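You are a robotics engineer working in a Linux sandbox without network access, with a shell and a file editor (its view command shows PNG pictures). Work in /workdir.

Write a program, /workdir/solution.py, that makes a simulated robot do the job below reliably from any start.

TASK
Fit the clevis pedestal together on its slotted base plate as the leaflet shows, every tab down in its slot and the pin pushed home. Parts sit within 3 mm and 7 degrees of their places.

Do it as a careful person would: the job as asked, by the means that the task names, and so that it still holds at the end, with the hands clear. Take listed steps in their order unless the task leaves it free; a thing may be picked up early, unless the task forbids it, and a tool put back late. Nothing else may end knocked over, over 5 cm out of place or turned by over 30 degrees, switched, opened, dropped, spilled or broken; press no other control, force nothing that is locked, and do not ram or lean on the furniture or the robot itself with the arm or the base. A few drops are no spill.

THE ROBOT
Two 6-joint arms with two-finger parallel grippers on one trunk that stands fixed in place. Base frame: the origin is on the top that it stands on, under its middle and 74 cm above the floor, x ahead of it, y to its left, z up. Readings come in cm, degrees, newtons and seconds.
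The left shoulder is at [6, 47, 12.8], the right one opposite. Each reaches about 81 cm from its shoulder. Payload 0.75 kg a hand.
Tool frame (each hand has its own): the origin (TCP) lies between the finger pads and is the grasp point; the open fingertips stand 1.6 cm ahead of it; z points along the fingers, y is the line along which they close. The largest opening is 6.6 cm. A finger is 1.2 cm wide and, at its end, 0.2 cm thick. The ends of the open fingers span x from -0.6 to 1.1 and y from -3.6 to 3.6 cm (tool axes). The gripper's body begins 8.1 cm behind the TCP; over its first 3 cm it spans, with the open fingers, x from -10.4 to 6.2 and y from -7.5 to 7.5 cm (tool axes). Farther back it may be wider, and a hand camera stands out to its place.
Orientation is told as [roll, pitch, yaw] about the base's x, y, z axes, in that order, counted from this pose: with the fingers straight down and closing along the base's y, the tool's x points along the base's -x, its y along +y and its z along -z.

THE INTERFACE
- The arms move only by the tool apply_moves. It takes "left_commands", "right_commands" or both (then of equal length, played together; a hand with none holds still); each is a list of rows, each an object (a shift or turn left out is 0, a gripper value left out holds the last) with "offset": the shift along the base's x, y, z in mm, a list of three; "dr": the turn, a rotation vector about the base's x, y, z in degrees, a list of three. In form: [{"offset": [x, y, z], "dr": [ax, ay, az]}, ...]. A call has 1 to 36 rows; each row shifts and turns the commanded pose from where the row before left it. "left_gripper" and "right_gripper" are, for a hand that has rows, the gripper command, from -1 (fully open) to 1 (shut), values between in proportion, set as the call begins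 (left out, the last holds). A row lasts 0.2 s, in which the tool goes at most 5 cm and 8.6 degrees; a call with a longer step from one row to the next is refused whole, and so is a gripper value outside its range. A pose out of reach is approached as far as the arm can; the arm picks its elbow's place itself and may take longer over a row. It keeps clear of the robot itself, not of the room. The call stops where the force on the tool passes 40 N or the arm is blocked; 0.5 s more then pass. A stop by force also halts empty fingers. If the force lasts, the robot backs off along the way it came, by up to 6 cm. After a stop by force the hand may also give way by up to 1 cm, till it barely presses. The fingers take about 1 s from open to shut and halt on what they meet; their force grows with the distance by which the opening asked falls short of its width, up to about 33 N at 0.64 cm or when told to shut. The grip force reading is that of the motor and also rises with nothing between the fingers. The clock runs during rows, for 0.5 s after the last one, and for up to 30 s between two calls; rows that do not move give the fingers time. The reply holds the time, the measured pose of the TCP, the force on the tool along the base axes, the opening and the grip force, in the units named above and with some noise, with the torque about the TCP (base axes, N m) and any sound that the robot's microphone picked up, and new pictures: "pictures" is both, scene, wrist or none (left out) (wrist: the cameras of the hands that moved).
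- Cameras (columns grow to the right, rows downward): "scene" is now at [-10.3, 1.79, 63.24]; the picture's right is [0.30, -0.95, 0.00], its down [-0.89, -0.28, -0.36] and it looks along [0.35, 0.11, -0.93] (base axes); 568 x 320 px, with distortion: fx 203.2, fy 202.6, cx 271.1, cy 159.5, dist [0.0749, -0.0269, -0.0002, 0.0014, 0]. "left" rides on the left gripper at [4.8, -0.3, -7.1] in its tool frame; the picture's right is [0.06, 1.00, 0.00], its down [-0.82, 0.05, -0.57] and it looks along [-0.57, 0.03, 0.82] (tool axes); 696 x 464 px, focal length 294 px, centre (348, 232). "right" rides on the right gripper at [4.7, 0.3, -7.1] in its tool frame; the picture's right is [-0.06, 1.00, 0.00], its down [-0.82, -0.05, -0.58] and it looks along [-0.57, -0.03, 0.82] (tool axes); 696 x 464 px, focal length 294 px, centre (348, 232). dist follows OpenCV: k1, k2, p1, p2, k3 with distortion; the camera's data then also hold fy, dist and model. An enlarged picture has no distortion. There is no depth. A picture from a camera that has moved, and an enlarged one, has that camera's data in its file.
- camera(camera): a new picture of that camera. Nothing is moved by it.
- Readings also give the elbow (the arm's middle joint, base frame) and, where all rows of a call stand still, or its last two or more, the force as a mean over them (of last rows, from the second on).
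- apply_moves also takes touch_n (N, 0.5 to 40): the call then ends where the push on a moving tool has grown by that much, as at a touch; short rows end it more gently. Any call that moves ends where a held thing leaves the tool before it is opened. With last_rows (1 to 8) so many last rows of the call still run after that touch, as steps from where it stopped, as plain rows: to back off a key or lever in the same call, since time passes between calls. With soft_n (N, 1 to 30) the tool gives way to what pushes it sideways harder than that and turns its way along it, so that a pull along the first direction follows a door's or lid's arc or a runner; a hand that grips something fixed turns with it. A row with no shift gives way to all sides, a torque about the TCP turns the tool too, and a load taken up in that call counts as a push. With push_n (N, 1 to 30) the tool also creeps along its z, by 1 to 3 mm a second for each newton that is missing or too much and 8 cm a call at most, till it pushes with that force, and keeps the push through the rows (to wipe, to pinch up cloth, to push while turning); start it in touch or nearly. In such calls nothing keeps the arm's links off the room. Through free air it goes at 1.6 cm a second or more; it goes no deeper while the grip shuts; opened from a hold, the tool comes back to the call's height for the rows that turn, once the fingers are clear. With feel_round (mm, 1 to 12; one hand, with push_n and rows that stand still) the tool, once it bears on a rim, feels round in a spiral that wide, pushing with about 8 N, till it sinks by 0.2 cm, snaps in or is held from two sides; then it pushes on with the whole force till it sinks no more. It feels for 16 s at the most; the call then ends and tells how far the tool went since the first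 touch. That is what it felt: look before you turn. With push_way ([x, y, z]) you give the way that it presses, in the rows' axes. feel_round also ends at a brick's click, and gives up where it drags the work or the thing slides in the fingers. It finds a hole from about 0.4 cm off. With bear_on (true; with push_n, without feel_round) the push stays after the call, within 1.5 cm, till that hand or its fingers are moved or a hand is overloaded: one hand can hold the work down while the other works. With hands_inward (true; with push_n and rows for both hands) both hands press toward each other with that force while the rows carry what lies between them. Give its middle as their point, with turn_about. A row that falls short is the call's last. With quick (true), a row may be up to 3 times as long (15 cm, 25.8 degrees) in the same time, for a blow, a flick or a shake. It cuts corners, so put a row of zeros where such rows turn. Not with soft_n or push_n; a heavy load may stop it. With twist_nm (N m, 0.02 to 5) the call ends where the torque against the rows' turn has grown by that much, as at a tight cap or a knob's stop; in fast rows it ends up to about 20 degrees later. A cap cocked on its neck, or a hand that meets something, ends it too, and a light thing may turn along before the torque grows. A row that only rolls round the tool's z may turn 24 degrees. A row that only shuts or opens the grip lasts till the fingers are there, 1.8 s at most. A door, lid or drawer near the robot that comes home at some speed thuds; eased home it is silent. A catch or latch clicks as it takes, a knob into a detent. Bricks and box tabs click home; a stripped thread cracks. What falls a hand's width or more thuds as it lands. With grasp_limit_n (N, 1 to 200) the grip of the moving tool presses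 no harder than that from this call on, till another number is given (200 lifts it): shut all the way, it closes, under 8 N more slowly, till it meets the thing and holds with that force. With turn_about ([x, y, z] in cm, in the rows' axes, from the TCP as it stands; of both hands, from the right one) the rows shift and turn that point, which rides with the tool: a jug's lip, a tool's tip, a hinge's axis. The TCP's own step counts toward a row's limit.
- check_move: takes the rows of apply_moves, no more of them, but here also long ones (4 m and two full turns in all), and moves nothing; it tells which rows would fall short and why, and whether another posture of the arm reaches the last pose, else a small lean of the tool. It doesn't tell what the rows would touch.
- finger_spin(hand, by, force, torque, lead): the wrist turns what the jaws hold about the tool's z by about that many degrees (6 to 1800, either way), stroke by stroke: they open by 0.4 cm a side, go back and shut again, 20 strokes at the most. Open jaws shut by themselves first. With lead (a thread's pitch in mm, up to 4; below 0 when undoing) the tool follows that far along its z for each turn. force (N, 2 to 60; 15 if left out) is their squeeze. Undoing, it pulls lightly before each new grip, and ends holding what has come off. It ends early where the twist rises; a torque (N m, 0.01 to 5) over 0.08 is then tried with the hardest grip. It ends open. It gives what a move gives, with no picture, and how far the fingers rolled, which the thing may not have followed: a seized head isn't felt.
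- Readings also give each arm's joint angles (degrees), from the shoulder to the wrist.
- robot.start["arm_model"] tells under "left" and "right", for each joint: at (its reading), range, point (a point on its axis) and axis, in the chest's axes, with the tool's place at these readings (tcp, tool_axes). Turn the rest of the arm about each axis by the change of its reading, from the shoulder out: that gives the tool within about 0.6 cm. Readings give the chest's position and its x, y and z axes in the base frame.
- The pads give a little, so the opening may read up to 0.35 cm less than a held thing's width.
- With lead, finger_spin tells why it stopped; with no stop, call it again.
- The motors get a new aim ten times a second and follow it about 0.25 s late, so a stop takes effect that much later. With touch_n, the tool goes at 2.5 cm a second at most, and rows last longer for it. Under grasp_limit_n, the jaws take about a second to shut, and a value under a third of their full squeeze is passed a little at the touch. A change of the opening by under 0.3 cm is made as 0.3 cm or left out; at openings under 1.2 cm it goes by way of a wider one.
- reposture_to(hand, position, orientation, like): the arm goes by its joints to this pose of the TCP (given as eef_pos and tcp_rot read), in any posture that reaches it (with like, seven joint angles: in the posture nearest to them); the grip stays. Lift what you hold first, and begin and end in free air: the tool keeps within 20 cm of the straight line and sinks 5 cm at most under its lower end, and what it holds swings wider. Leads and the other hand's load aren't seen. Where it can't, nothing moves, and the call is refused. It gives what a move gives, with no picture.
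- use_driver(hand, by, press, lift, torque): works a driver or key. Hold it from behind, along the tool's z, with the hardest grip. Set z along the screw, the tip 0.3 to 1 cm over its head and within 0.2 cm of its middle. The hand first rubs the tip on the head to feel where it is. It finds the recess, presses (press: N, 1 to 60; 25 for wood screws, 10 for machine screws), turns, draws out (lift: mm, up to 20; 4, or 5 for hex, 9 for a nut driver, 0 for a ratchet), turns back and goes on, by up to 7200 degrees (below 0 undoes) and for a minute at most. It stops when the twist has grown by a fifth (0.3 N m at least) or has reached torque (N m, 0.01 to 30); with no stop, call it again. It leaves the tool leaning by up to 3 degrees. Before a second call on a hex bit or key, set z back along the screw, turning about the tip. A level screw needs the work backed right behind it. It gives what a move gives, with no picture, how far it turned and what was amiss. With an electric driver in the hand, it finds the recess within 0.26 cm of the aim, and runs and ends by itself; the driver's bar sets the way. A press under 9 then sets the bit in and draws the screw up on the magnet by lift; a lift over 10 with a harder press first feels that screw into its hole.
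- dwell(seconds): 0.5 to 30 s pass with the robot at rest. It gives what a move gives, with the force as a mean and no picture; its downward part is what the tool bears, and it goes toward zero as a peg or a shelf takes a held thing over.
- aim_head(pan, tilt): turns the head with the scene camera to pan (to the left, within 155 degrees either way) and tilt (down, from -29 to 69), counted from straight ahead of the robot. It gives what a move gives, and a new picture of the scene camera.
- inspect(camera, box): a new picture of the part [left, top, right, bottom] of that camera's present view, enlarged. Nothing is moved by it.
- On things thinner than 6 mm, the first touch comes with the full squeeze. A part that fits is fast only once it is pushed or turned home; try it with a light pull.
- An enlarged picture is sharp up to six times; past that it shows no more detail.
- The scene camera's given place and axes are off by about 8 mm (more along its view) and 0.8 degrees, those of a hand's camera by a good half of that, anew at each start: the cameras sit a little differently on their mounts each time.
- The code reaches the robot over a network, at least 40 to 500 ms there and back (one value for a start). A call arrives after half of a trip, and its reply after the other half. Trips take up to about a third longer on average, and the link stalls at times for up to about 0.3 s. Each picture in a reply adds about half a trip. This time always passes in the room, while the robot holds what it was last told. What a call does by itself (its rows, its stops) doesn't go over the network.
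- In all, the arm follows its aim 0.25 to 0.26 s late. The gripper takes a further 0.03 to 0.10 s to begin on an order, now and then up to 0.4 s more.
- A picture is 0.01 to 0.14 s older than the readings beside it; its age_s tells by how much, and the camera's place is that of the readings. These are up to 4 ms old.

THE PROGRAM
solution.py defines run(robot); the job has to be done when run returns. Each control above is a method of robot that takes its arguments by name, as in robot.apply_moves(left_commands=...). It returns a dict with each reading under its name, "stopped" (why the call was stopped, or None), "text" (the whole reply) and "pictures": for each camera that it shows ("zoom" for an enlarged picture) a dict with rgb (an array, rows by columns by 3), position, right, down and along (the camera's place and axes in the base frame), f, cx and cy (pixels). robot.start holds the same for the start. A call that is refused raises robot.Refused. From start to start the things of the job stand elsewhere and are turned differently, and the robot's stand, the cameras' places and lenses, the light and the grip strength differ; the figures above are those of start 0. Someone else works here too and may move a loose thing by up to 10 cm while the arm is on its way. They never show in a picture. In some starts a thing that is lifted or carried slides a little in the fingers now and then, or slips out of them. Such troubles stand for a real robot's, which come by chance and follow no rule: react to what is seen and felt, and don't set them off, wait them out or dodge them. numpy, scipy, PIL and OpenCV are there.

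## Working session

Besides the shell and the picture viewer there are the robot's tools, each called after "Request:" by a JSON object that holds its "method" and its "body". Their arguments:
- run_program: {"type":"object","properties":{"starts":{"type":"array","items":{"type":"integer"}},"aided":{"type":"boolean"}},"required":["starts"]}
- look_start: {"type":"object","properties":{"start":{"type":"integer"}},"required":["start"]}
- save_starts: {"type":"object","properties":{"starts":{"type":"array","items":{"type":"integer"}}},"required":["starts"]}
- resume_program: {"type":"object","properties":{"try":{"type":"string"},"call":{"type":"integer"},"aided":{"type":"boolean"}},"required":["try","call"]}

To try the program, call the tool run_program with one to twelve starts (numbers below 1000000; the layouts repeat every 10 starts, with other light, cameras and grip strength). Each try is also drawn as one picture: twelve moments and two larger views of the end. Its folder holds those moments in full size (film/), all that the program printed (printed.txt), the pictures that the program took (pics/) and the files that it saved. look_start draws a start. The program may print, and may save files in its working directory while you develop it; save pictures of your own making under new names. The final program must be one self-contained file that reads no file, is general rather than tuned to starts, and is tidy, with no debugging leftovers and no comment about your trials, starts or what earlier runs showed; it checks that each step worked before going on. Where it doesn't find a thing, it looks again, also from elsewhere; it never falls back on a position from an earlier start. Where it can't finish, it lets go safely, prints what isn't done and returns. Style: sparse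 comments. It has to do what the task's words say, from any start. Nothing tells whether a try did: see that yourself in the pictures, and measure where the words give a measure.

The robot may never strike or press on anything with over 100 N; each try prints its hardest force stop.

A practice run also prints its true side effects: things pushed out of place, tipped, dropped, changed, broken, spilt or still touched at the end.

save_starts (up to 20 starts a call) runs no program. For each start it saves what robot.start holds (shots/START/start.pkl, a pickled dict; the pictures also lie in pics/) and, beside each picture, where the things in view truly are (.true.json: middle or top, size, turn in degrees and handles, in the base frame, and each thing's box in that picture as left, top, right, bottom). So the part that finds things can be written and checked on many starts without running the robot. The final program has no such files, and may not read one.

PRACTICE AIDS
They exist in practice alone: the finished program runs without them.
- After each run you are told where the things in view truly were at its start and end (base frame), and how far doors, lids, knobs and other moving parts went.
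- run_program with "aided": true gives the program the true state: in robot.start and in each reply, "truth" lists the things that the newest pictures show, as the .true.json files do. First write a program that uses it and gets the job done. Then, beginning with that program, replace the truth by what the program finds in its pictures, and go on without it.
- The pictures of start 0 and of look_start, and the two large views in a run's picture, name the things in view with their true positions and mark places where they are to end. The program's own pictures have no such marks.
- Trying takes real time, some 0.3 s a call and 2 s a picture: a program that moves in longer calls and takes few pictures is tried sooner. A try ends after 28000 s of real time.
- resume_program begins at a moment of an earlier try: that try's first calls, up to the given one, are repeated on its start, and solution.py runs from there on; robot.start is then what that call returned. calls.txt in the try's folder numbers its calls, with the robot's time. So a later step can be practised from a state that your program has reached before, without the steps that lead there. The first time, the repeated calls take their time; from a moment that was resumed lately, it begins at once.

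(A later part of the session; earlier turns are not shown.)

```bash
cd /workdir && ls && wc -l src/* && cat dev/x_drop.py
```

```text
build.py
dev
leaf.py
mont.py
pics
resume.py
runs
shots
solution.py
src
start0
    85 src/a_geom.py
   254 src/b_shape.py
   133 src/c_parts.py
   207 src/d_vision.py
   244 src/e_arm.py
   158 src/f_rig.py
   142 src/fa_survey.py
   196 src/g_bench.py
   233 src/h_plan.py
   183 src/i_eyes.py
   327 src/k_job.py
  2162 total
# forced drops for gathering pictures
_run = run
def run(robot):
    mode = MODES.get(str([round(float(v), 2) for v in robot.start['pictures']['scene']['position']]))
    if mode is None:
        return _run(robot)
    job = Job(robot); watch_job(job); job.begin()
    rng = np.random.default_rng(len(mode))
    for kind in [k for k in STEPS for _ in k.seats]:
        if job.link.readings['clock'] > 1000: break
        try:
            part = min([p for p in job.loose if p.kind is kind], key=lambda p: norm(p.at - job.rig.base[:3, 3]))
            if kind.name in mode:
                job.bring(part); continue
            if kind.shape is BOSS and rng.random() < 0.3: continue
            (first, *passing, last), seated = Planner(job, part).holds()
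            arm = first.arm
            job.pick(first, part)
            goal = backed(passing[0].tool, 50) if passing else shifted(last.tool, job.rig.base[:3, :3] @ kind.out * (kind.gates[0] + 16))
            way = job.route(arm, goal, 14)
            path = [arm.joints()]
            for T in way: path += arm.line(path[-1], T, 28, 6)
            n = int(np.clip(rng.uniform(0.1, 1.25), 0, 1) * len(path))
            arm.follow(path[:max(n - 1, 2)], True)
            part.T = arm.T @ arm.hold
            arm.opening = min(arm.width + 12, WIDEST)
            arm.follow(path[max(n - 2, 1):n + 3], False)
            note('DROP', kind.name, n, len(path), part.at)
            arm.load, arm.opening = None, WIDEST
            job.loose.remove(part)
            arm.move(shifted(arm.T, 40 * Z))
            survey = job.survey()
            keep(job, survey, job.around(part.at * [1, 1, 0] + 20 * Z), [part])
        except (Trouble, ValueError, TypeError) as t:
            note('TROUBLE', t)
            for arm in job.arms:
                if arm.load: job.loose.remove(arm.load)
                arm.load, arm.opening, arm.adrift = None, WIDEST, True
MODES = {'[-10.1, 0.89, 63.24]': [], '[-8.67, 0.43, 64.4]': ['long web', 'cross web'], '[-8.97, -0.23, 64.1]': ['long web', 'top plate', 'x']}
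```

```bash
cd /workdir && cat src/k_job.py
```

```text
# ---------------------------------------------------------------- the job

class Entry:
    """The way of a held part down into its seat."""
    attempts = 5

    def __init__(self, scene, arm, seat):
        self.scene, self.rig, self.arm, self.seat, self.kind = scene, scene.rig, arm, seat, arm.load.kind
        self.nose = carry(inv(seat), seat[:3, 3] - self.kind.out * (self.kind.gates[0] if self.kind.short else TAB))

    @property
    def outward(self):
        return self.rig.base[:3, :3] @ self.kind.out

    def at(self, out):
        aside = self.kind.berth * np.clip((out - self.kind.gates[0] - 7) / 9, 0, 1)
        return self.rig.base @ shifted(self.seat, self.kind.out * out) @ pose(X * aside) @ inv(self.arm.hold)

    def room(self, out):
        return self.scene.room(hand(self.at(out), self.arm.width), self.scene.obstacles(self.arm.load))

    def error(self):
        """How far out the part's leading end is, and how far aside."""
        T, home = self.arm.T @ self.arm.hold, self.at(0) @ self.arm.hold
        note('    at', gap(inv(self.rig.base) @ T, self.seat) / [1, 1, 1, DEG, DEG, DEG], self.arm.reading('wrist_force'))  #D
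        shift = carry(T, self.nose) - carry(home, self.nose)
        return shift @ self.outward, norm(np.cross(shift, self.outward))

    def line_up(self):
        """Comes up to the first opening in steps that all go one way, so that the joints' lag gets known."""
        for out in (10, 7, 5, 4, 3.2, 2.5, 1.8):
            self.arm.move(self.at(self.kind.gates[0] + out), speed=2, finish=0.5)
            if self.error()[1] < 0.6 and out < 6:
                break

    def through(self, gate, feel):
        arm = self.arm
        if gate < self.kind.gates[0]:
            arm.move(self.at(gate + 2), speed=3, learn=False)
        for beyond in (4, 7, 10):
            arm.move(self.at(gate - beyond), speed=1.5, learn=False)
            if self.error()[0] < gate - 2.2:
                return True
            if arm.reading('wrist_force') @ self.outward > 4:
                break
        if feel:
            arm.feel(-self.outward)
        return feel and self.error()[0] < gate - 2.2

    def enter(self, attempt):
        if not all(self.through(gate, attempt > 0 and gate == TAB) for gate in self.kind.gates):
            return False
        if not self.arm.adrift:
            self.arm.move(self.at(-2), speed=2, learn=False)
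        return self.error()[0] < 3.3

    def withdraw(self):
        by = self.kind.gates[0] + 13 - self.error()[0]
        self.arm.move(shifted(self.arm.T, self.outward * by), speed=3, learn=False)
        self.arm.anchor()


class Threading(Entry):
    """The pin's way through the lugs. It rides low in their holes, since a lug that is lifted topples."""
    attempts, sink = 2, 0.6

    def at(self, out):
        return shifted(super().at(out), -self.sink * Z)

    def enter(self, attempt):
        out, strains = self.error()[0], 0
        last = next((by for by in range(self.kind.short) if self.room(by) > 1), self.kind.short)
        while out > last and strains < 4:
            out = max(last, out - (2.2 if any(gate - 4 < out < gate + 5 for gate in self.kind.gates) else 4.5))
            self.arm.move(self.at(out), speed=1.5, learn=out > self.kind.gates[0])
            self.error()  #D
            if self.scene.strained(self.scene.look(self.arm)):
                out, strains, self.sink = self.error()[0] + 4, strains + 1, min(self.sink + 0.35, 1.4)
                self.arm.move(self.at(out), speed=1.5, learn=False)
        return self.error()[0] < 18

    def withdraw(self):
        for out in np.arange(self.error()[0] + 5, self.kind.gates[0] + 18, 5):
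            self.arm.move(self.at(out), speed=2, learn=False)


class Job(Scene):

    def strained(self, views):
        """Whether a lug is about to come out of its slot."""
        for lug, T in self.audit(views, [part for part in self.built if part.shape is LUG]):
            note('    lug', T is not None and gap(T, lug.T)[[2, 4]] / [1, DEG])  #D
            if T is None or T[2, 3] - lug.at[2] > 1.05 or deviation(lug.kind, T, lug.seat)[1] > 9.5 * DEG:
                return True
        return False

    def grasp(self, hold, part, S):
        """Measures the part from where the hand is and from just before it, goes in and shuts the fingers."""
        arm, arm.opening = hold.arm, hold.opening
        near = carry(inv(hold.grip), part.shape.cloud) - TIP
        inside = -near[np.abs(near[:, 0]) < 9, 2].min(initial=0)
        part.T = nearest(part.kind, part.T, hold.T)
        T, views = self.spot(arm, part, S)
        arm.move(backed(T @ hold.grip, inside + 28), backed(T @ hold.grip, inside + 12), speed=15)
        part.T = self.spot(arm, part, S, views)[0]
        goal = part.T @ hold.grip
        for by in [inside + 3] + [inside - 5] * int(inside > 8) + [0]:
            arm.move(backed(goal, by), speed=5)
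            arm.settle(backed(goal, by), max(0.27 * hold.slack, 1.0) if by else 1.2, TIP, 3)
            miss = gap(inv(arm.T) @ backed(goal, by), np.eye(4))
            if norm(miss) > 3.5:
                break
        else:
            arm.grip(0)
        note('  grasp', arm.name, '%.1f' % arm.width, arm.reading('grasp_force'), miss / [1, 1, 1, DEG, DEG, DEG])  #D
        if arm.opening or not hold.width - 4 < arm.width < hold.width + 2:
            arm.grip(hold.opening)
            arm.move(backed(arm.T, 40), speed=10)
            raise Trouble(f'the fingers missed the {part.kind.name}')
        arm.load, arm.hold = part, motion(miss * [1, 0, 1, 0, 1, 0], np.zeros(3)) @ inv(hold.grip)
        arm.waiting = shifted(arm.T, 30 * Z)

    def let_go(self, arm):
        arm.bear([(arm.T, np.zeros(3))], TIP)
        arm.load.T = arm.T @ arm.hold
        arm.load = None
        arm.grip(min(max(arm.width + 2 * PLAY + 1, 12.5), WIDEST))
        arm.move(backed(arm.T, 40), speed=8, finish=4)

    def vantage(self, hold):
        """A pose before the grip and a little aside, from which the part shows more than its rim."""
        points, outer = self.obstacles(), np.sign(hold.tool[:3, 1] @ (hold.T[:3, 3] - hold.arm.chain.shoulder))
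        for by, aside in product((60, 85, 110), (35, -35, 0)):
            T = hold.tool @ pose((0, aside * outer, -by))
            if hold.arm.reaches(T) and self.room(hand(T, WIDEST), points) > 10:
                return T
        return backed(hold.tool, 35)

    def approach(self, hold):
        hold.arm.opening = WIDEST
        self.travel(hold.arm, self.vantage(hold), finish=4)

    def pick(self, hold, part):
        self.approach(hold)
        self.grasp(hold, part, spread((4, 4, 2), (1, 1, 3)))
        hold.arm.move(shifted(hold.arm.T, 22 * Z), speed=5, finish=4)

    def hand_over(self, giving, taking, part):
        giver = giving.arm
        self.approach(taking)
        self.travel(giver, backed(giving.tool, 50))
        self.approach(taking)
        giver.move(giving.tool, speed=15)
        part.T = giver.T @ giver.hold
        self.grasp(taking, part, spread((5, 3, 5), (2, 7, 2), giver.T))
        self.let_go(giver)

    def watch(self, hold, part, start):
        """Brings the other hand to where it sees the seat."""
        out = self.rig.base[:3, :3] @ part.kind.out
        poses = [shifted(hold.tool, out * by) for by in (part.kind.gates[0], 0, part.kind.gates[0] + 15)]
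        above = [shifted(T, Z * max(0, poses[-1][2, 3] + 60 - T[2, 3])) for T in (start, poses[-1])]
        poses += [backed(hold.tool, 40)] + list(self.between(hold.arm, *map(hold.arm.chain.drawn_in, above)))
        other, body = self.other(hold.arm), Body(part.shape, shifted(hold.T, out * 8))
        if not other.load:
            other.opening = WIDEST
            with suppress(Trouble):
                self.travel(other, self.lookout(other, body, poses, hold.width), finish=5)

    def insert(self, hold, part):
        arm, kind = hold.arm, part.kind
        goal = shifted(inv(self.rig.base) @ hold.T, -kind.out * kind.short)
        entry = (Threading if kind.short else Entry)(self, arm, goal)
        self.travel(arm, entry.at(kind.gates[0] + 16))
        self.watch(hold, part, arm.T)
        for attempt in range(entry.attempts):
            views = self.look(arm)
            if attempt:
                self.review(views)
            if entry.room(kind.short) < -0.5 or not arm.reaches(entry.at(kind.short)):
                raise Trouble(f'the {kind.name} has slid too far in the fingers')
            if self.due() is not kind or self.crooked():
                return
            entry.line_up()
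            if entry.enter(attempt):
                self.let_go(arm)
                body = Body(part.shape, part.T)
                self.lodge(part, min(self.vacant(kind), key=lambda seat: misfit(kind, goal, seat)))
                return self.review(self.views(body, arm))
            entry.withdraw()
        arm.shunned.append(hold.tool)
        raise Trouble(f'the {kind.name} does not go in')

    def set_down(self, hold):
        arm = hold.arm
        goal = hold.T @ inv(arm.hold)
        self.travel(arm, shifted(goal, 25 * Z))
        arm.move(shifted(goal, 8 * Z), speed=5)
        for by in range(4, -9, -3):
            arm.move(shifted(goal, by * Z), speed=2, learn=False)
            if arm.T[2, 3] - goal[2, 3] > by + 2.5:
                break
        self.let_go(arm)

    def bring(self, part):
        """Takes a part to a vacant seat, or else to a better place to take it from."""
        (first, *passing, last), seated = Planner(self, part).holds()
        note('==', part.kind.name, *(describe(h) for h in (first, *passing, last)), seated)  #D
        if not self.holder(part):
            if seated and not passing:
                self.approach(first)
                self.watch(last, part, first.tool)
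            self.pick(first, part)
        if passing:
            self.hand_over(*passing, part)
        if seated:
            self.insert(last, part)
        else:
            self.set_down(last)

    def press(self, part):
        """Pushes a built part home with the fingertips."""
        part.presses += 1
        kind, out = part.kind, self.rig.base[:3, :3] @ part.kind.out
        hold, body = pressing(self, part), Body(part.shape, self.rig.base @ part.T)
        arm, tool = hold.arm, inv(self.rig.base) @ hold.tool
        touch = next((by for by in np.arange(0, 20, 0.25)
                      if clearance(hand(shifted(hold.tool, -out * by), hold.width), body.cloud) < 0), STANDOFF)
        end = touch + max((part.T - part.seat)[:3, 3] @ kind.out, 0) + 4
        arm.opening = hold.width
        self.travel(arm, backed(hold.tool, 30))
        self.watch(Hold(arm, body.T, inv(body.T) @ hold.tool, hold.width), part, hold.tool)
        self.views(body, arm)
        for by in np.r_[0, np.arange(end, touch - 9, -1.5 if kind.short else -2.5)[::-1]]:
            arm.move(self.rig.base @ shifted(tool, -kind.out * by), speed=2 if by else 8, learn=by < touch)
            note('  press', arm.name, touch, by, gap(inv(self.rig.base) @ arm.T, tool)[:3], arm.reading('wrist_force'))  #D
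            if kind.short and by > touch - 2 and self.pushed_enough(part, self.views(body, arm)):
                break
        arm.move(self.rig.base @ tool, backed(self.rig.base @ tool, 30), speed=4, finish=4)
        arm.grip(WIDEST)
        self.review(self.views(body, arm))

    def pushed_enough(self, pin, views):
        for _, T in self.audit(views, [pin]):
            pin.T = pin.T if T is None else T
            note('    pin', gap(pin.T, pin.seat)[:3])  #D
        return (pin.T - pin.seat)[:3, 3] @ pin.kind.out < 0.6 or self.strained(views)

    def free_base(self):
        """Draws the base plate away from the trunk if it has got too near to it."""
        for _ in range(4):
            plate = Part(PLINTH, self.rig.base)
            lack = 18 - clearance([self.trunk], plate.cloud)
            hold = lack > 0 and pulling(self, plate)
            if not hold:
                return
            note('== pull', lack, describe(hold))  #D
            self.approach(hold)
            self.grasp(hold, plate, spread((2, 2, 1), (0.5, 0.5, 1)))
            hold.arm.move(shifted(hold.arm.T, X * min(lack + 20, 55)), speed=4, learn=False)
            self.let_go(hold.arm)
            self.survey()

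    def due(self):
        return next(filter(self.vacant, STEPS), None)

    def crooked(self):
        return [part for part in self.built if not part.home]

    def step(self):
        """Presses a part home that is not, or else brings the next one."""
        kind, held = self.due(), [part for part in self.loose if self.holder(part)]
        if self.crooked():
            part = min(self.crooked(), key=lambda part: part.presses)
            if part.presses < 4:
                self.press(part)
            elif part is self.built[-1] and not part.kind.short:
                self.dislodge(part)
            else:
                raise Trouble(f'the {part.kind.name} does not go home')
        elif held and held[0].kind is not kind:
            self.set_down(Planner(self, held[0]).aside()[1])
        elif parts := held or [part for part in self.loose if part.kind is kind]:
            self.bring(min(parts, key=lambda part: norm(part.at - self.rig.base[:3, 3])))
        else:
            raise Trouble(f'no {kind.name} is to be seen')

    def recover(self):
        for arm in self.arms:
            arm.adrift = True
            if arm.load:
                arm.load.T = arm.T @ arm.hold
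                self.link.call('dwell', seconds=1.5)
                if arm.width < 2:
                    arm.load.doubted, arm.load = True, None
            if not arm.load and arm.width < 2:
                arm.move(backed(arm.T, 40), speed=10, learn=False)
                arm.opening = WIDEST
        self.search()
        self.free_base()

    def work(self):
        troubles, upset = 0, False
        while (self.due() or self.crooked()) and troubles < 5:
            save_job(self)  #D
            try:
                if upset:
                    self.recover()
                upset = False
                self.step()
            except Trouble as trouble:
                note('TROUBLE', trouble)  #D
                print('TROUBLE', self.link.readings['clock'], trouble)  #D
                troubles, upset = troubles + 1, True
        self.park()


def run(robot):
    job = Job(robot)
    watch_job(job)  #D
    try:
        job.begin()
        job.work()
    except Trouble as trouble:
        print(f'Stopped: {trouble}.')
    left = [f'{len(job.vacant(kind))} x {kind.name}' for kind in STEPS if job.vacant(kind)]
    print('Not fitted: ' + ', '.join(left) if left else 'The pedestal is fitted together.')
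```

```bash
cd /workdir && cat src/a_geom.py src/b_shape.py src/c_parts.py
```

```text
"""Fits the clevis pedestal together: edge models track the parts, one hand sets them, the other watches.

Lengths are in mm and angles in radians; poses are 4x4 matrices in the base frame.
"""
from contextlib import suppress
from functools import cached_property
from itertools import product

import cv2
import numpy as np
from scipy.spatial import ConvexHull, cKDTree
from scipy.spatial.transform import Rotation

DEG = np.pi / 180
X, Y, Z = np.eye(3)


# ---------------------------------------------------------------- geometry

def rot(w):
    return cv2.Rodrigues(np.asarray(w, float))[0]


def rotvec(R):
    return Rotation.from_matrix(R[:3, :3]).as_rotvec()


def pose(p=(0, 0, 0), R=None):
    T = np.eye(4)
    T[:3, 3] = p
    if R is not None:
        T[:3, :3] = R
    return T


def level(x, y, z, yaw=0.0):
    return pose((x, y, z), rot(Z * yaw))


def inv(T):
    return pose(-T[:3, :3].T @ T[:3, 3], T[:3, :3].T)


def carry(T, p):
    return np.asarray(p, float) @ T[:3, :3].T + T[:3, 3]


def shifted(T, d):
    return pose(T[:3, 3] + d, T[:3, :3])


def motion(twist, pivot):
    """The rigid motion that turns by twist[3:] about the pivot and shifts by twist[:3]."""
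    R = rot(twist[3:])
    return pose(pivot + twist[:3] - R @ pivot, R)


def gap(A, B):
    """Shift and turn that lead from pose B to pose A."""
    return np.r_[A[:3, 3] - B[:3, 3], rotvec(A[:3, :3] @ B[:3, :3].T)]


def yaw_of(T):
    return np.arctan2(T[1, 0], T[0, 0])


def wrap(a, period=2 * np.pi):
    return (a + period / 2) % period - period / 2


def norm(v):
    return float(np.linalg.norm(v))


def unit(v):
    return v / (np.linalg.norm(v, axis=-1, keepdims=True) + 1e-12)


def spread(mm, degrees, axes=None):
    """Square root of a pose covariance with these deviations along and about the axes."""
    R = np.eye(3) if axes is None else axes[:3, :3]
    sigma = np.r_[np.ones(3) * mm, np.ones(3) * degrees * DEG]
    return (np.kron(np.eye(2), R) * sigma)[:, sigma > 0]


# ---------------------------------------------------------------- shapes

FLAT = np.eye(3)
UPRIGHT = np.array([X, Z, -Y]).T
LENGTHWISE = np.array([Y, Z, X]).T


def pieces(length, step):
    n = max(1, round(length / step))
    return [((i + 0.5) / n, length / n) for i in range(n)]


def thinned(points, cell):
    return points[np.unique(np.floor(points / cell), axis=0, return_index=True)[1]]


class Section:
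    """A solid that is given by a plane outline with holes."""
    CELL = 0.2

    def __init__(self, loops, axes, step):
        self.loops = []
        for k, loop in enumerate(np.array(loop, float) for loop in loops):
            area = cv2.contourArea(loop.astype(np.float32), oriented=True)
            self.loops.append(loop if (area > 0) == (k == 0) else loop[::-1])
        self.axes, self.step, self.corner = axes, step, self.loops[0].min(0) - self.CELL
        mask = np.zeros(np.ceil(np.ptp(self.loops[0], axis=0) / self.CELL).astype(int)[::-1] + 3, np.uint8)
        for k, loop in enumerate(self.loops):
            corners = np.round((loop - self.corner) / self.CELL * 16).astype(np.int32)
            cv2.fillPoly(mask, [corners], int(k == 0), shift=4)
        self.solid = cv2.erode(mask, np.ones((3, 3), np.uint8), iterations=2).astype(bool)

    def corners(self):
        """Each corner with the side after it and the direction of the side before it."""
        for loop in self.loops:
            sides = np.roll(loop, -1, 0) - loop
            yield from zip(loop, sides, unit(np.roll(sides, 1, 0)))

    def edges(self):
        """Rows of point, tangent, both faces' normals, length and kind (0 convex, 1 concave, 2 smooth)."""
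        rows = np.array(list(self.rows()))
        rows[:, :12] = (rows[:, :12].reshape(-1, 4, 3) @ self.axes.T).reshape(-1, 12)
        return rows

    def hides(self, eye, points):
        eye = np.broadcast_to(eye @ self.axes, points.shape)
        ray = points @ self.axes - eye
        ray[np.abs(ray) < 1e-9] = 1e-9
        a, b = (self.low + 0.2 - eye) / ray, (self.high - 0.2 - eye) / ray
        near = np.maximum(np.minimum(a, b).max(1), 0)
        far = np.minimum(np.maximum(a, b).min(1), 1 - 0.5 / np.linalg.norm(ray, axis=1))
        hidden = near < far
        if hidden.any():
            t = near[hidden, None] + (far - near)[hidden, None] * np.linspace(0, 1, 20)
            cell = (self.flatten(eye[hidden, None] + t[..., None] * ray[hidden, None]) - self.corner) / self.CELL
            cell = (cell + 0.5).astype(int).clip(0, np.array(self.solid.shape[::-1]) - 1)
            hidden[hidden] = self.solid[cell[..., 1], cell[..., 0]].any(1)
        return hidden


class Prism(Section):
    """The outline drawn out from w0 to w1 along the third axis."""

    def __init__(self, loops, w0, w1, axes=FLAT, step=1.5):
        super().__init__(loops, axes, step)
        self.low, self.high = np.r_[self.loops[0].min(0), w0], np.r_[self.loops[0].max(0), w1]

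    def flatten(self, p):
        return p[..., :2]

    def cloud(self):
        inside = np.argwhere(self.solid[::15, ::15])[:, ::-1] * 15 * self.CELL + self.corner
        faces = [np.c_[inside, np.full(len(inside), w)] @ self.axes.T for w in (self.low[2], self.high[2])]
        return thinned(np.vstack([self.edges()[:, :3], *faces]), 3)

    def rows(self):
        w0, w1 = self.low[2], self.high[2]
        for a, side, s in self.corners():
            t = unit(side)
            for part, length in pieces(norm(side), self.step):
                for w, up in ((w0, -1), (w1, 1)):
                    yield [*(a + side * part), w, *t, 0, 0, 0, up, t[1], -t[0], 0, length, 0]
            kind = 2 if s @ t > np.cos(32 * DEG) else int(s[0] * t[1] < s[1] * t[0])
            for part, length in pieces(w1 - w0, self.step):
                yield [*a, w0 + (w1 - w0) * part, 0, 0, 1, s[1], -s[0], 0, t[1], -t[0], 0, length, kind]


class Lathe(Section):
    """An outline of radius and height, spun about the third axis."""

    def __init__(self, profile, axes=FLAT, step=1.5):
        super().__init__([profile], axes, step)
        (_, w0), (r, w1) = self.loops[0].min(0), self.loops[0].max(0)
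        self.low, self.high = np.array([-r, -r, w0]), np.array([r, r, w1])

    def flatten(self, p):
        return np.stack([np.hypot(p[..., 0], p[..., 1]), p[..., 2]], -1)

    def cloud(self):
        return thinned(self.edges()[:, :3], 3)

    def rows(self):
        def spin(r, w, angle):
            return r * np.cos(angle), r * np.sin(angle), w

        half = np.pi / 48
        for a, side, s in self.corners():
            t = unit(side)
            for angle in np.arange(48) * 2 * half:
                if a[0] > 0:
                    yield [*spin(*a, angle), *spin(1, 0, angle + np.pi / 2), *spin(s[1], -s[0], angle),
                           *spin(t[1], -t[0], angle), 2 * half * a[0], int(s[0] * t[1] < s[1] * t[0])]
                for part, length in pieces(norm(side), self.step) if side[1] else ():
                    yield [*spin(*(a + side * part), angle), *spin(*t, angle), *spin(t[1], -t[0], angle - half),
                           *spin(t[1], -t[0], angle + half), length, 2]


class Hull:
    """A convex body that has no edges to look for."""

    def __init__(self, corners):
        self.hull = ConvexHull(corners)
        planes = np.unique(self.hull.equations.round(4), axis=0)
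        self.normals, self.offsets = planes[:, :3], planes[:, 3]

    def edges(self):
        return np.zeros((0, 14))

    def cloud(self):
        points = []
        for a, b, c in self.hull.points[self.hull.simplices]:
            n = int(max(norm(a - b), norm(b - c), norm(c - a)) / 14) + 1
            points += [a + (b - a) * i / n + (c - a) * j / n for i in range(n + 1) for j in range(n + 1 - i)]
        return thinned(np.vstack([self.hull.points, points]), 8)

    def distance(self, points):
        return (points @ self.normals.T + self.offsets).max(1)

    def hides(self, eye, points):
        rate = (points - eye) @ self.normals.T
        rate[np.abs(rate) < 1e-9] = 1e-9
        t = -(self.normals @ eye + self.offsets) / rate
        enters = np.where(rate < 0, t, 0).max(1)
        return (enters > 0) & (enters < np.where(rate > 0, t, 1).min(1).clip(None, 1))


class Wire:
    """A line that shows from every side and hides nothing."""

    def __init__(self, corners, step=1.5):
        self.corners, self.step = np.array(corners, float), step

    def edges(self):
        return np.array([[*(a + (b - a) * part), *unit(b - a), *Z, *-Z, length, 0]
                         for a, b in zip(self.corners, self.corners[1:])
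                         for part, length in pieces(norm(b - a), self.step)])

    def hides(self, eye, points):
        return np.zeros(len(points), bool)


class Shape:
    def __init__(self, *solids):
        self.solids = solids
        self.rows = np.vstack([solid.edges() for solid in solids])

    @cached_property
    def cloud(self):
        return np.vstack([solid.cloud() for solid in self.solids])

    @cached_property
    def middle(self):
        return self.cloud.mean(0)

    @cached_property
    def radius(self):
        return np.linalg.norm(self.cloud - self.middle, axis=1).max()

    @cached_property
    def envelope(self):
        low, high = self.cloud.min(0), self.cloud.max(0)
        return Shape(Hull(list(product(*zip(low, high)))))

    def outline(self, eye):
        """Points, tangents and lengths of the edges that are turned toward the eye."""
        rows = self.rows
        to_eye = unit(eye - rows[:, :3])
        a, b = (to_eye * rows[:, 6:9]).sum(1), (to_eye * rows[:, 9:12]).sum(1)
        rows = rows[np.choose(rows[:, 13].astype(int), [np.maximum(a, b) > 0.05, np.minimum(a, b) > 0.05, a * b < 0])]
        return rows[:, :3], rows[:, 3:6], rows[:, 12]


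class Body:
    def __init__(self, shape, T):
        self.shape, self.T = shape, T

    @property
    def at(self):
        return self.T[:3, 3]

    @property
    def cloud(self):
        return carry(self.T, self.shape.cloud)

    def hides(self, eye, points):
        back = inv(self.T)
        eye, points = carry(back, eye), carry(back, points)
        return np.any([solid.hides(eye, points) for solid in self.shape.solids], axis=0)


def over(body, point):
    return bool(body.hides(point + 300 * Z, (point - 300 * Z)[None])[0])


def clearance(hulls, points):
    """How near the points come to bodies that are made of hulls."""
    return min(solid.distance(local).min(initial=1e3) for body in hulls
               for local in [carry(inv(body.T), points)] for solid in body.shape.solids)


def block(x0, x1, y0, y1, z0, z1):
    return [(x, y, z) for x in (x0, x1) for y in (y0, y1) for z in (z0, z1)]


def arc(x, y, rx, ry, start, end, n):
    a = np.linspace(start, end, n) * DEG
    return list(zip(x + rx * np.cos(a), y + ry * np.sin(a)))


def circle(x, y, r, n=32):
    return arc(x, y, r, r, 0, 360, n + 1)[:-1]


def box(x, y, w, h):
    return [(x - w / 2, y - h / 2), (x + w / 2, y - h / 2), (x + w / 2, y + h / 2), (x - w / 2, y + h / 2)]


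def rounded(w, h, r):
    corners = [(1, 1), (-1, 1), (-1, -1), (1, -1)]
    return [p for k, (i, j) in enumerate(corners)
            for p in arc(i * (w / 2 - r), j * (h / 2 - r), r, r, 90 * k, 90 * k + 90, 5)]


def tab(x, width, z, reach, chamfer=1.2):
    """Outline of a tab on the edge at z, from left to right."""
    a, b, c = x - width / 2, x + width / 2, z + reach - np.sign(reach) * chamfer
    return [(a, z), (a, c), (a + chamfer, z + reach), (b - chamfer, z + reach), (b, c), (b, z)]


def notch(x, width, z, end, lead=2.0):
    a, b, c = x - width / 2, x + width / 2, z + np.sign(end - z) * lead
    return [(a - lead, z), (a, c), (a, end), (b, end), (b, c), (b + lead, z)]


# ---------------------------------------------------------------- the parts

PLATE, TAB, WEB = 6.0, 5.5, 50.0
PAIR = (-1, 1)


def upright(outline, *holes, thickness=5.0):
    return Shape(Prism([outline, *holes], -thickness / 2, thickness / 2, UPRIGHT, 1.0))


WEB_SLOTS = [box(23 * i, 18 * j, 22.5, 5.5) for i in PAIR for j in PAIR]
BASE = Shape(Prism([rounded(190, 130, 3.5), *WEB_SLOTS, *(box(66 * i, 0, 24.5, 5.5) for i in PAIR),
                    *(box(45 * i, 40 * j, 5.5, 16.5) for i in (-1, 0, 1) for j in PAIR),
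                    *(circle(78 * i, 48 * j, 7.25) for i in PAIR for j in PAIR)], -PLATE, 0))
TOP = Shape(Prism([rounded(120, 56, 3.2), *WEB_SLOTS, *(box(13 * i, 0, 6.5, 20.5) for i in PAIR)], -3, 3, step=1.0))
LONG = upright([(-60, 0), *tab(-23, 22, 0, -TAB), *tab(23, 22, 0, -TAB), (60, 0)]
               + [(-60, WEB), *notch(-45, 5.6, WEB, 24.7), *tab(-23, 22, WEB, TAB), *notch(0, 5.6, WEB, 24.7),
                  *tab(23, 22, WEB, TAB), *notch(45, 5.6, WEB, 24.7), (60, WEB)][::-1])
CROSS = upright([(-55, 0), *tab(-40, 16, 0, -TAB), *notch(-18, 5.6, 0, 25.3), *notch(18, 5.6, 0, 25.3),
                 *tab(40, 16, 0, -TAB), (55, 0), (55, 8), (28, WEB), (-28, WEB), (-55, 8)])
GUSSET = upright([(-20, 0), *tab(-2, 24, 0, -TAB), (20, 0), (20, 8), (-8, 44), (-20, 44)])
LUG_SIDE = [(22, 0), (19.9, 27.5), (18.1, 34.5), (13.7, 40.5), (7.3, 44.5)]
LUG = upright([*tab(0, 20, 0, -TAB), *LUG_SIDE, (0, 46), *((-x, z) for x, z in LUG_SIDE[::-1])],
              circle(0, 26, 8.4), thickness=6.0)
BOSS = Shape(Lathe([(4.4, -TAB), (5.8, -TAB), (7, -4.3), (7, 0), (11, 0), (11, 13), (10, 14), (5.3, 14), (4.4, 13.1)]))
PIN = Shape(Lathe([(0, -14), (10.5, -14), (12, -12.5), (12, 0), (8, 0), (8, 53.5), (5.5, 56), (0, 56)], LENGTHWISE))


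TABLE, STEEL, WOOD, BRASS = range(4)
TIP = np.array([2.7, 0, 16])


def spun(axis, count):
    return [rot(axis * 2 * np.pi * k / count) for k in range(count)]


def rails(length, thickness=5.0):
    return Shape(*(Prism([box(0, side * (thickness / 2 + 3.6), length, 5)], -TAB, 8.5) for side in PAIR))


def faces(thickness, *places):
    return [((x, 0, z), Y, thickness, 0, cost) for x, z, cost in places]


def rims(axis, width, *places):
    return [((x, 0, z), axis, width, depth, 2 - depth / 10) for x, z in places for depth in (1.8, 8)]


class Kind:
    """A sort of part.

    seats: its places on the base plate; out: the way out of them; gates: how far out it meets each opening;
    berth: how far along its own x it keeps off its neighbour while it comes down;
    short: how far out the fingers have to leave it; crown: where it is pressed home;
    turns: the rotations that leave it alike; rests: how it can stand or lie; rack: what holds it on a board;
    pinches: middle, closing axis, width, how far the fingertips go past the middle, and a cost.
    """

    def __init__(self, name, shape, seats, turns, rests, rack=None, pinches=(), crown=(0, 0, 0),
                 gates=(TAB,), out=Z, berth=0, short=0, hues=(STEEL,)):
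        self.name, self.shape, self.seats, self.rests, self.rack, self.berth = name, shape, seats, rests, rack, berth
        self.crown, self.gates, self.out, self.short, self.hues = np.array(crown), gates, out, short, hues
        self.turns = np.array([pose(R=R) for R in turns])
        self.centre = np.mean(turns, axis=0) @ shape.middle
        self.footing = -(rack or shape).cloud[:, 2].min()
        grips, figures = [], []
        for middle, axis, width, depth, cost in pinches:
            for side, R in product(PAIR, spun(axis, 48)):
                ahead = R @ (X if axis is Z else -Z)
                axes = np.array([np.cross(axis * side, ahead), axis * side, ahead]).T
                grips.append(pose(middle + ahead * depth, axes) @ pose(-TIP))
                figures.append((width, cost))
        self.grips, (self.widths, self.costs) = np.array(grips), np.reshape(figures, (-1, 2)).T

    def heights(self, turns, raised):
        """Of the part's middle in these attitudes, on the table or on a board."""
        bare = -(turns[:, 2] @ (self.shape.cloud - self.shape.middle).T).min(1)
        return PLATE + np.where(turns[:, 2, 2] > 0.999, self.shape.middle[2] + self.footing, bare) if raised else bare


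SIDES = [FLAT, UPRIGHT, UPRIGHT.T]
PLINTH = Kind('base plate', BASE, [], spun(Z, 2), [FLAT], None,
              [((78, 58.8 * j, -2), Y, 12.4, 2, 0) for j in PAIR] + [((88.8, 48 * j, -2), X, 12.4, 2, 0) for j in PAIR])
STEPS = [
    Kind('long web', LONG, [level(0, 18 * j, 0) for j in PAIR], spun(Z, 2), SIDES, rails(121),
         faces(5, (0, 29, 0), (23, 28, 0.6), (0, 13, 0.5), (44, 13, 1.5))
         + rims(Z, WEB, (53, 25)) + rims(Z, 61, (18, 25)), (0, 0, WEB)),
    Kind('cross web', CROSS, [level(45 * i, 0, 0, np.pi / 2) for i in (-1, 0, 1)], spun(Z, 2), SIDES, rails(111),
         faces(5, (2, 33, 0), (0, 20, 0.5), (33, 15, 1.5)) + rims(Z, WEB, (0, 25)), (0, 0, WEB),
         gates=(WEB, 24.7, TAB)),
    Kind('end gusset', GUSSET, [level(68, 0, 0), level(-68, 0, 0, np.pi)], [FLAT], SIDES, rails(51),
         faces(5, (-5, 18, 0), (-1, 14, 0), (-10, 26, 0.3), (5, 12, 0.3), (-10, 9, 0.4))
         + rims(X, 40, (0, 4)) + rims(Z, 49.5, (-11, 19.2)), (-13, 0, 44), berth=10),
    Kind('threaded boss', BOSS, [level(78 * i, 48 * j, 0) for i in PAIR for j in PAIR], spun(Z, 24), spun(X, 4)[:3],
         None, [((0, 0, 9), Y, 22, 4.5, 0), ((0, 0, 4.25), Z, 19.5, 7, 1), ((0, 0, 5), Y, 22, 4, 0.8)], (0, 0, 14),
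         hues=(WOOD, STEEL)),
    Kind('top plate', TOP, [level(0, 0, WEB + 3)], [a @ b for a in spun(Z, 2) for b in spun(X, 2)], [FLAT],
         Shape(*(Prism([box(36 * i, 0, 8, 44)], -15, -3) for i in PAIR)),
         [((0, 0, 0), Y, 56, 2, 0.6), ((11, 0, 0), Y, 56, 6, 0), ((42, 0, 0), Z, 6, 0, 1), ((0, 12, 0), Z, 6, 0, 1)],
         (0, 0, 3)),
    Kind('clevis lug', LUG, [level(13 * i, 0, WEB + PLATE, np.pi / 2) for i in PAIR], spun(Z, 2), SIDES, rails(51, 6),
         faces(6, (0, 27, 0), (0, 12, 0.2), (12, 18, 0.5)) + rims(X, 43, (0, 8)) + rims(Z, 51.5, (0, 20.2)),
         (0, 0, 46)),
    Kind('clevis pin', PIN, [level(-16, 0, WEB + PLATE + 26)], spun(X, 24), [FLAT],
         Shape(*(Prism([box(x, 0, 8, 26)], -16, 0.5) for x in (8, 32))),
         [((-7, 0, 0), Y, 24, 5, 0), ((20, 0, 0), Y, 16, 4, 0), ((45, 0, 0), Y, 16, 5, 0.3)], (-14, 0, 0),
         gates=(56, 30), out=-X, short=9, hues=(BRASS,)),
]


class Part(Body):
    def __init__(self, kind, T):
        super().__init__(kind.shape, T)
        self.kind, self.seat, self.home, self.doubted, self.presses = kind, None, True, False, 0


def nearest(kind, T, to):
    """The pose that looks like T and is turned least from the other."""
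    return T @ kind.turns[np.einsum('ij,kji->k', to[:3, :3].T @ T[:3, :3], kind.turns[:, :3, :3]).argmax()]


def deviation(kind, T, to):
    """By how much such a part is shifted and turned from one pose to the other."""
    turn = rotvec(inv(to) @ nearest(kind, T, to))
    if len(kind.turns) > 4:
        turn = np.cross(turn, kind.out)
    return norm(carry(T, kind.centre) - carry(to, kind.centre)), norm(turn)


def misfit(kind, T, to):
    return np.dot(deviation(kind, T, to), (1, kind.shape.radius))
```

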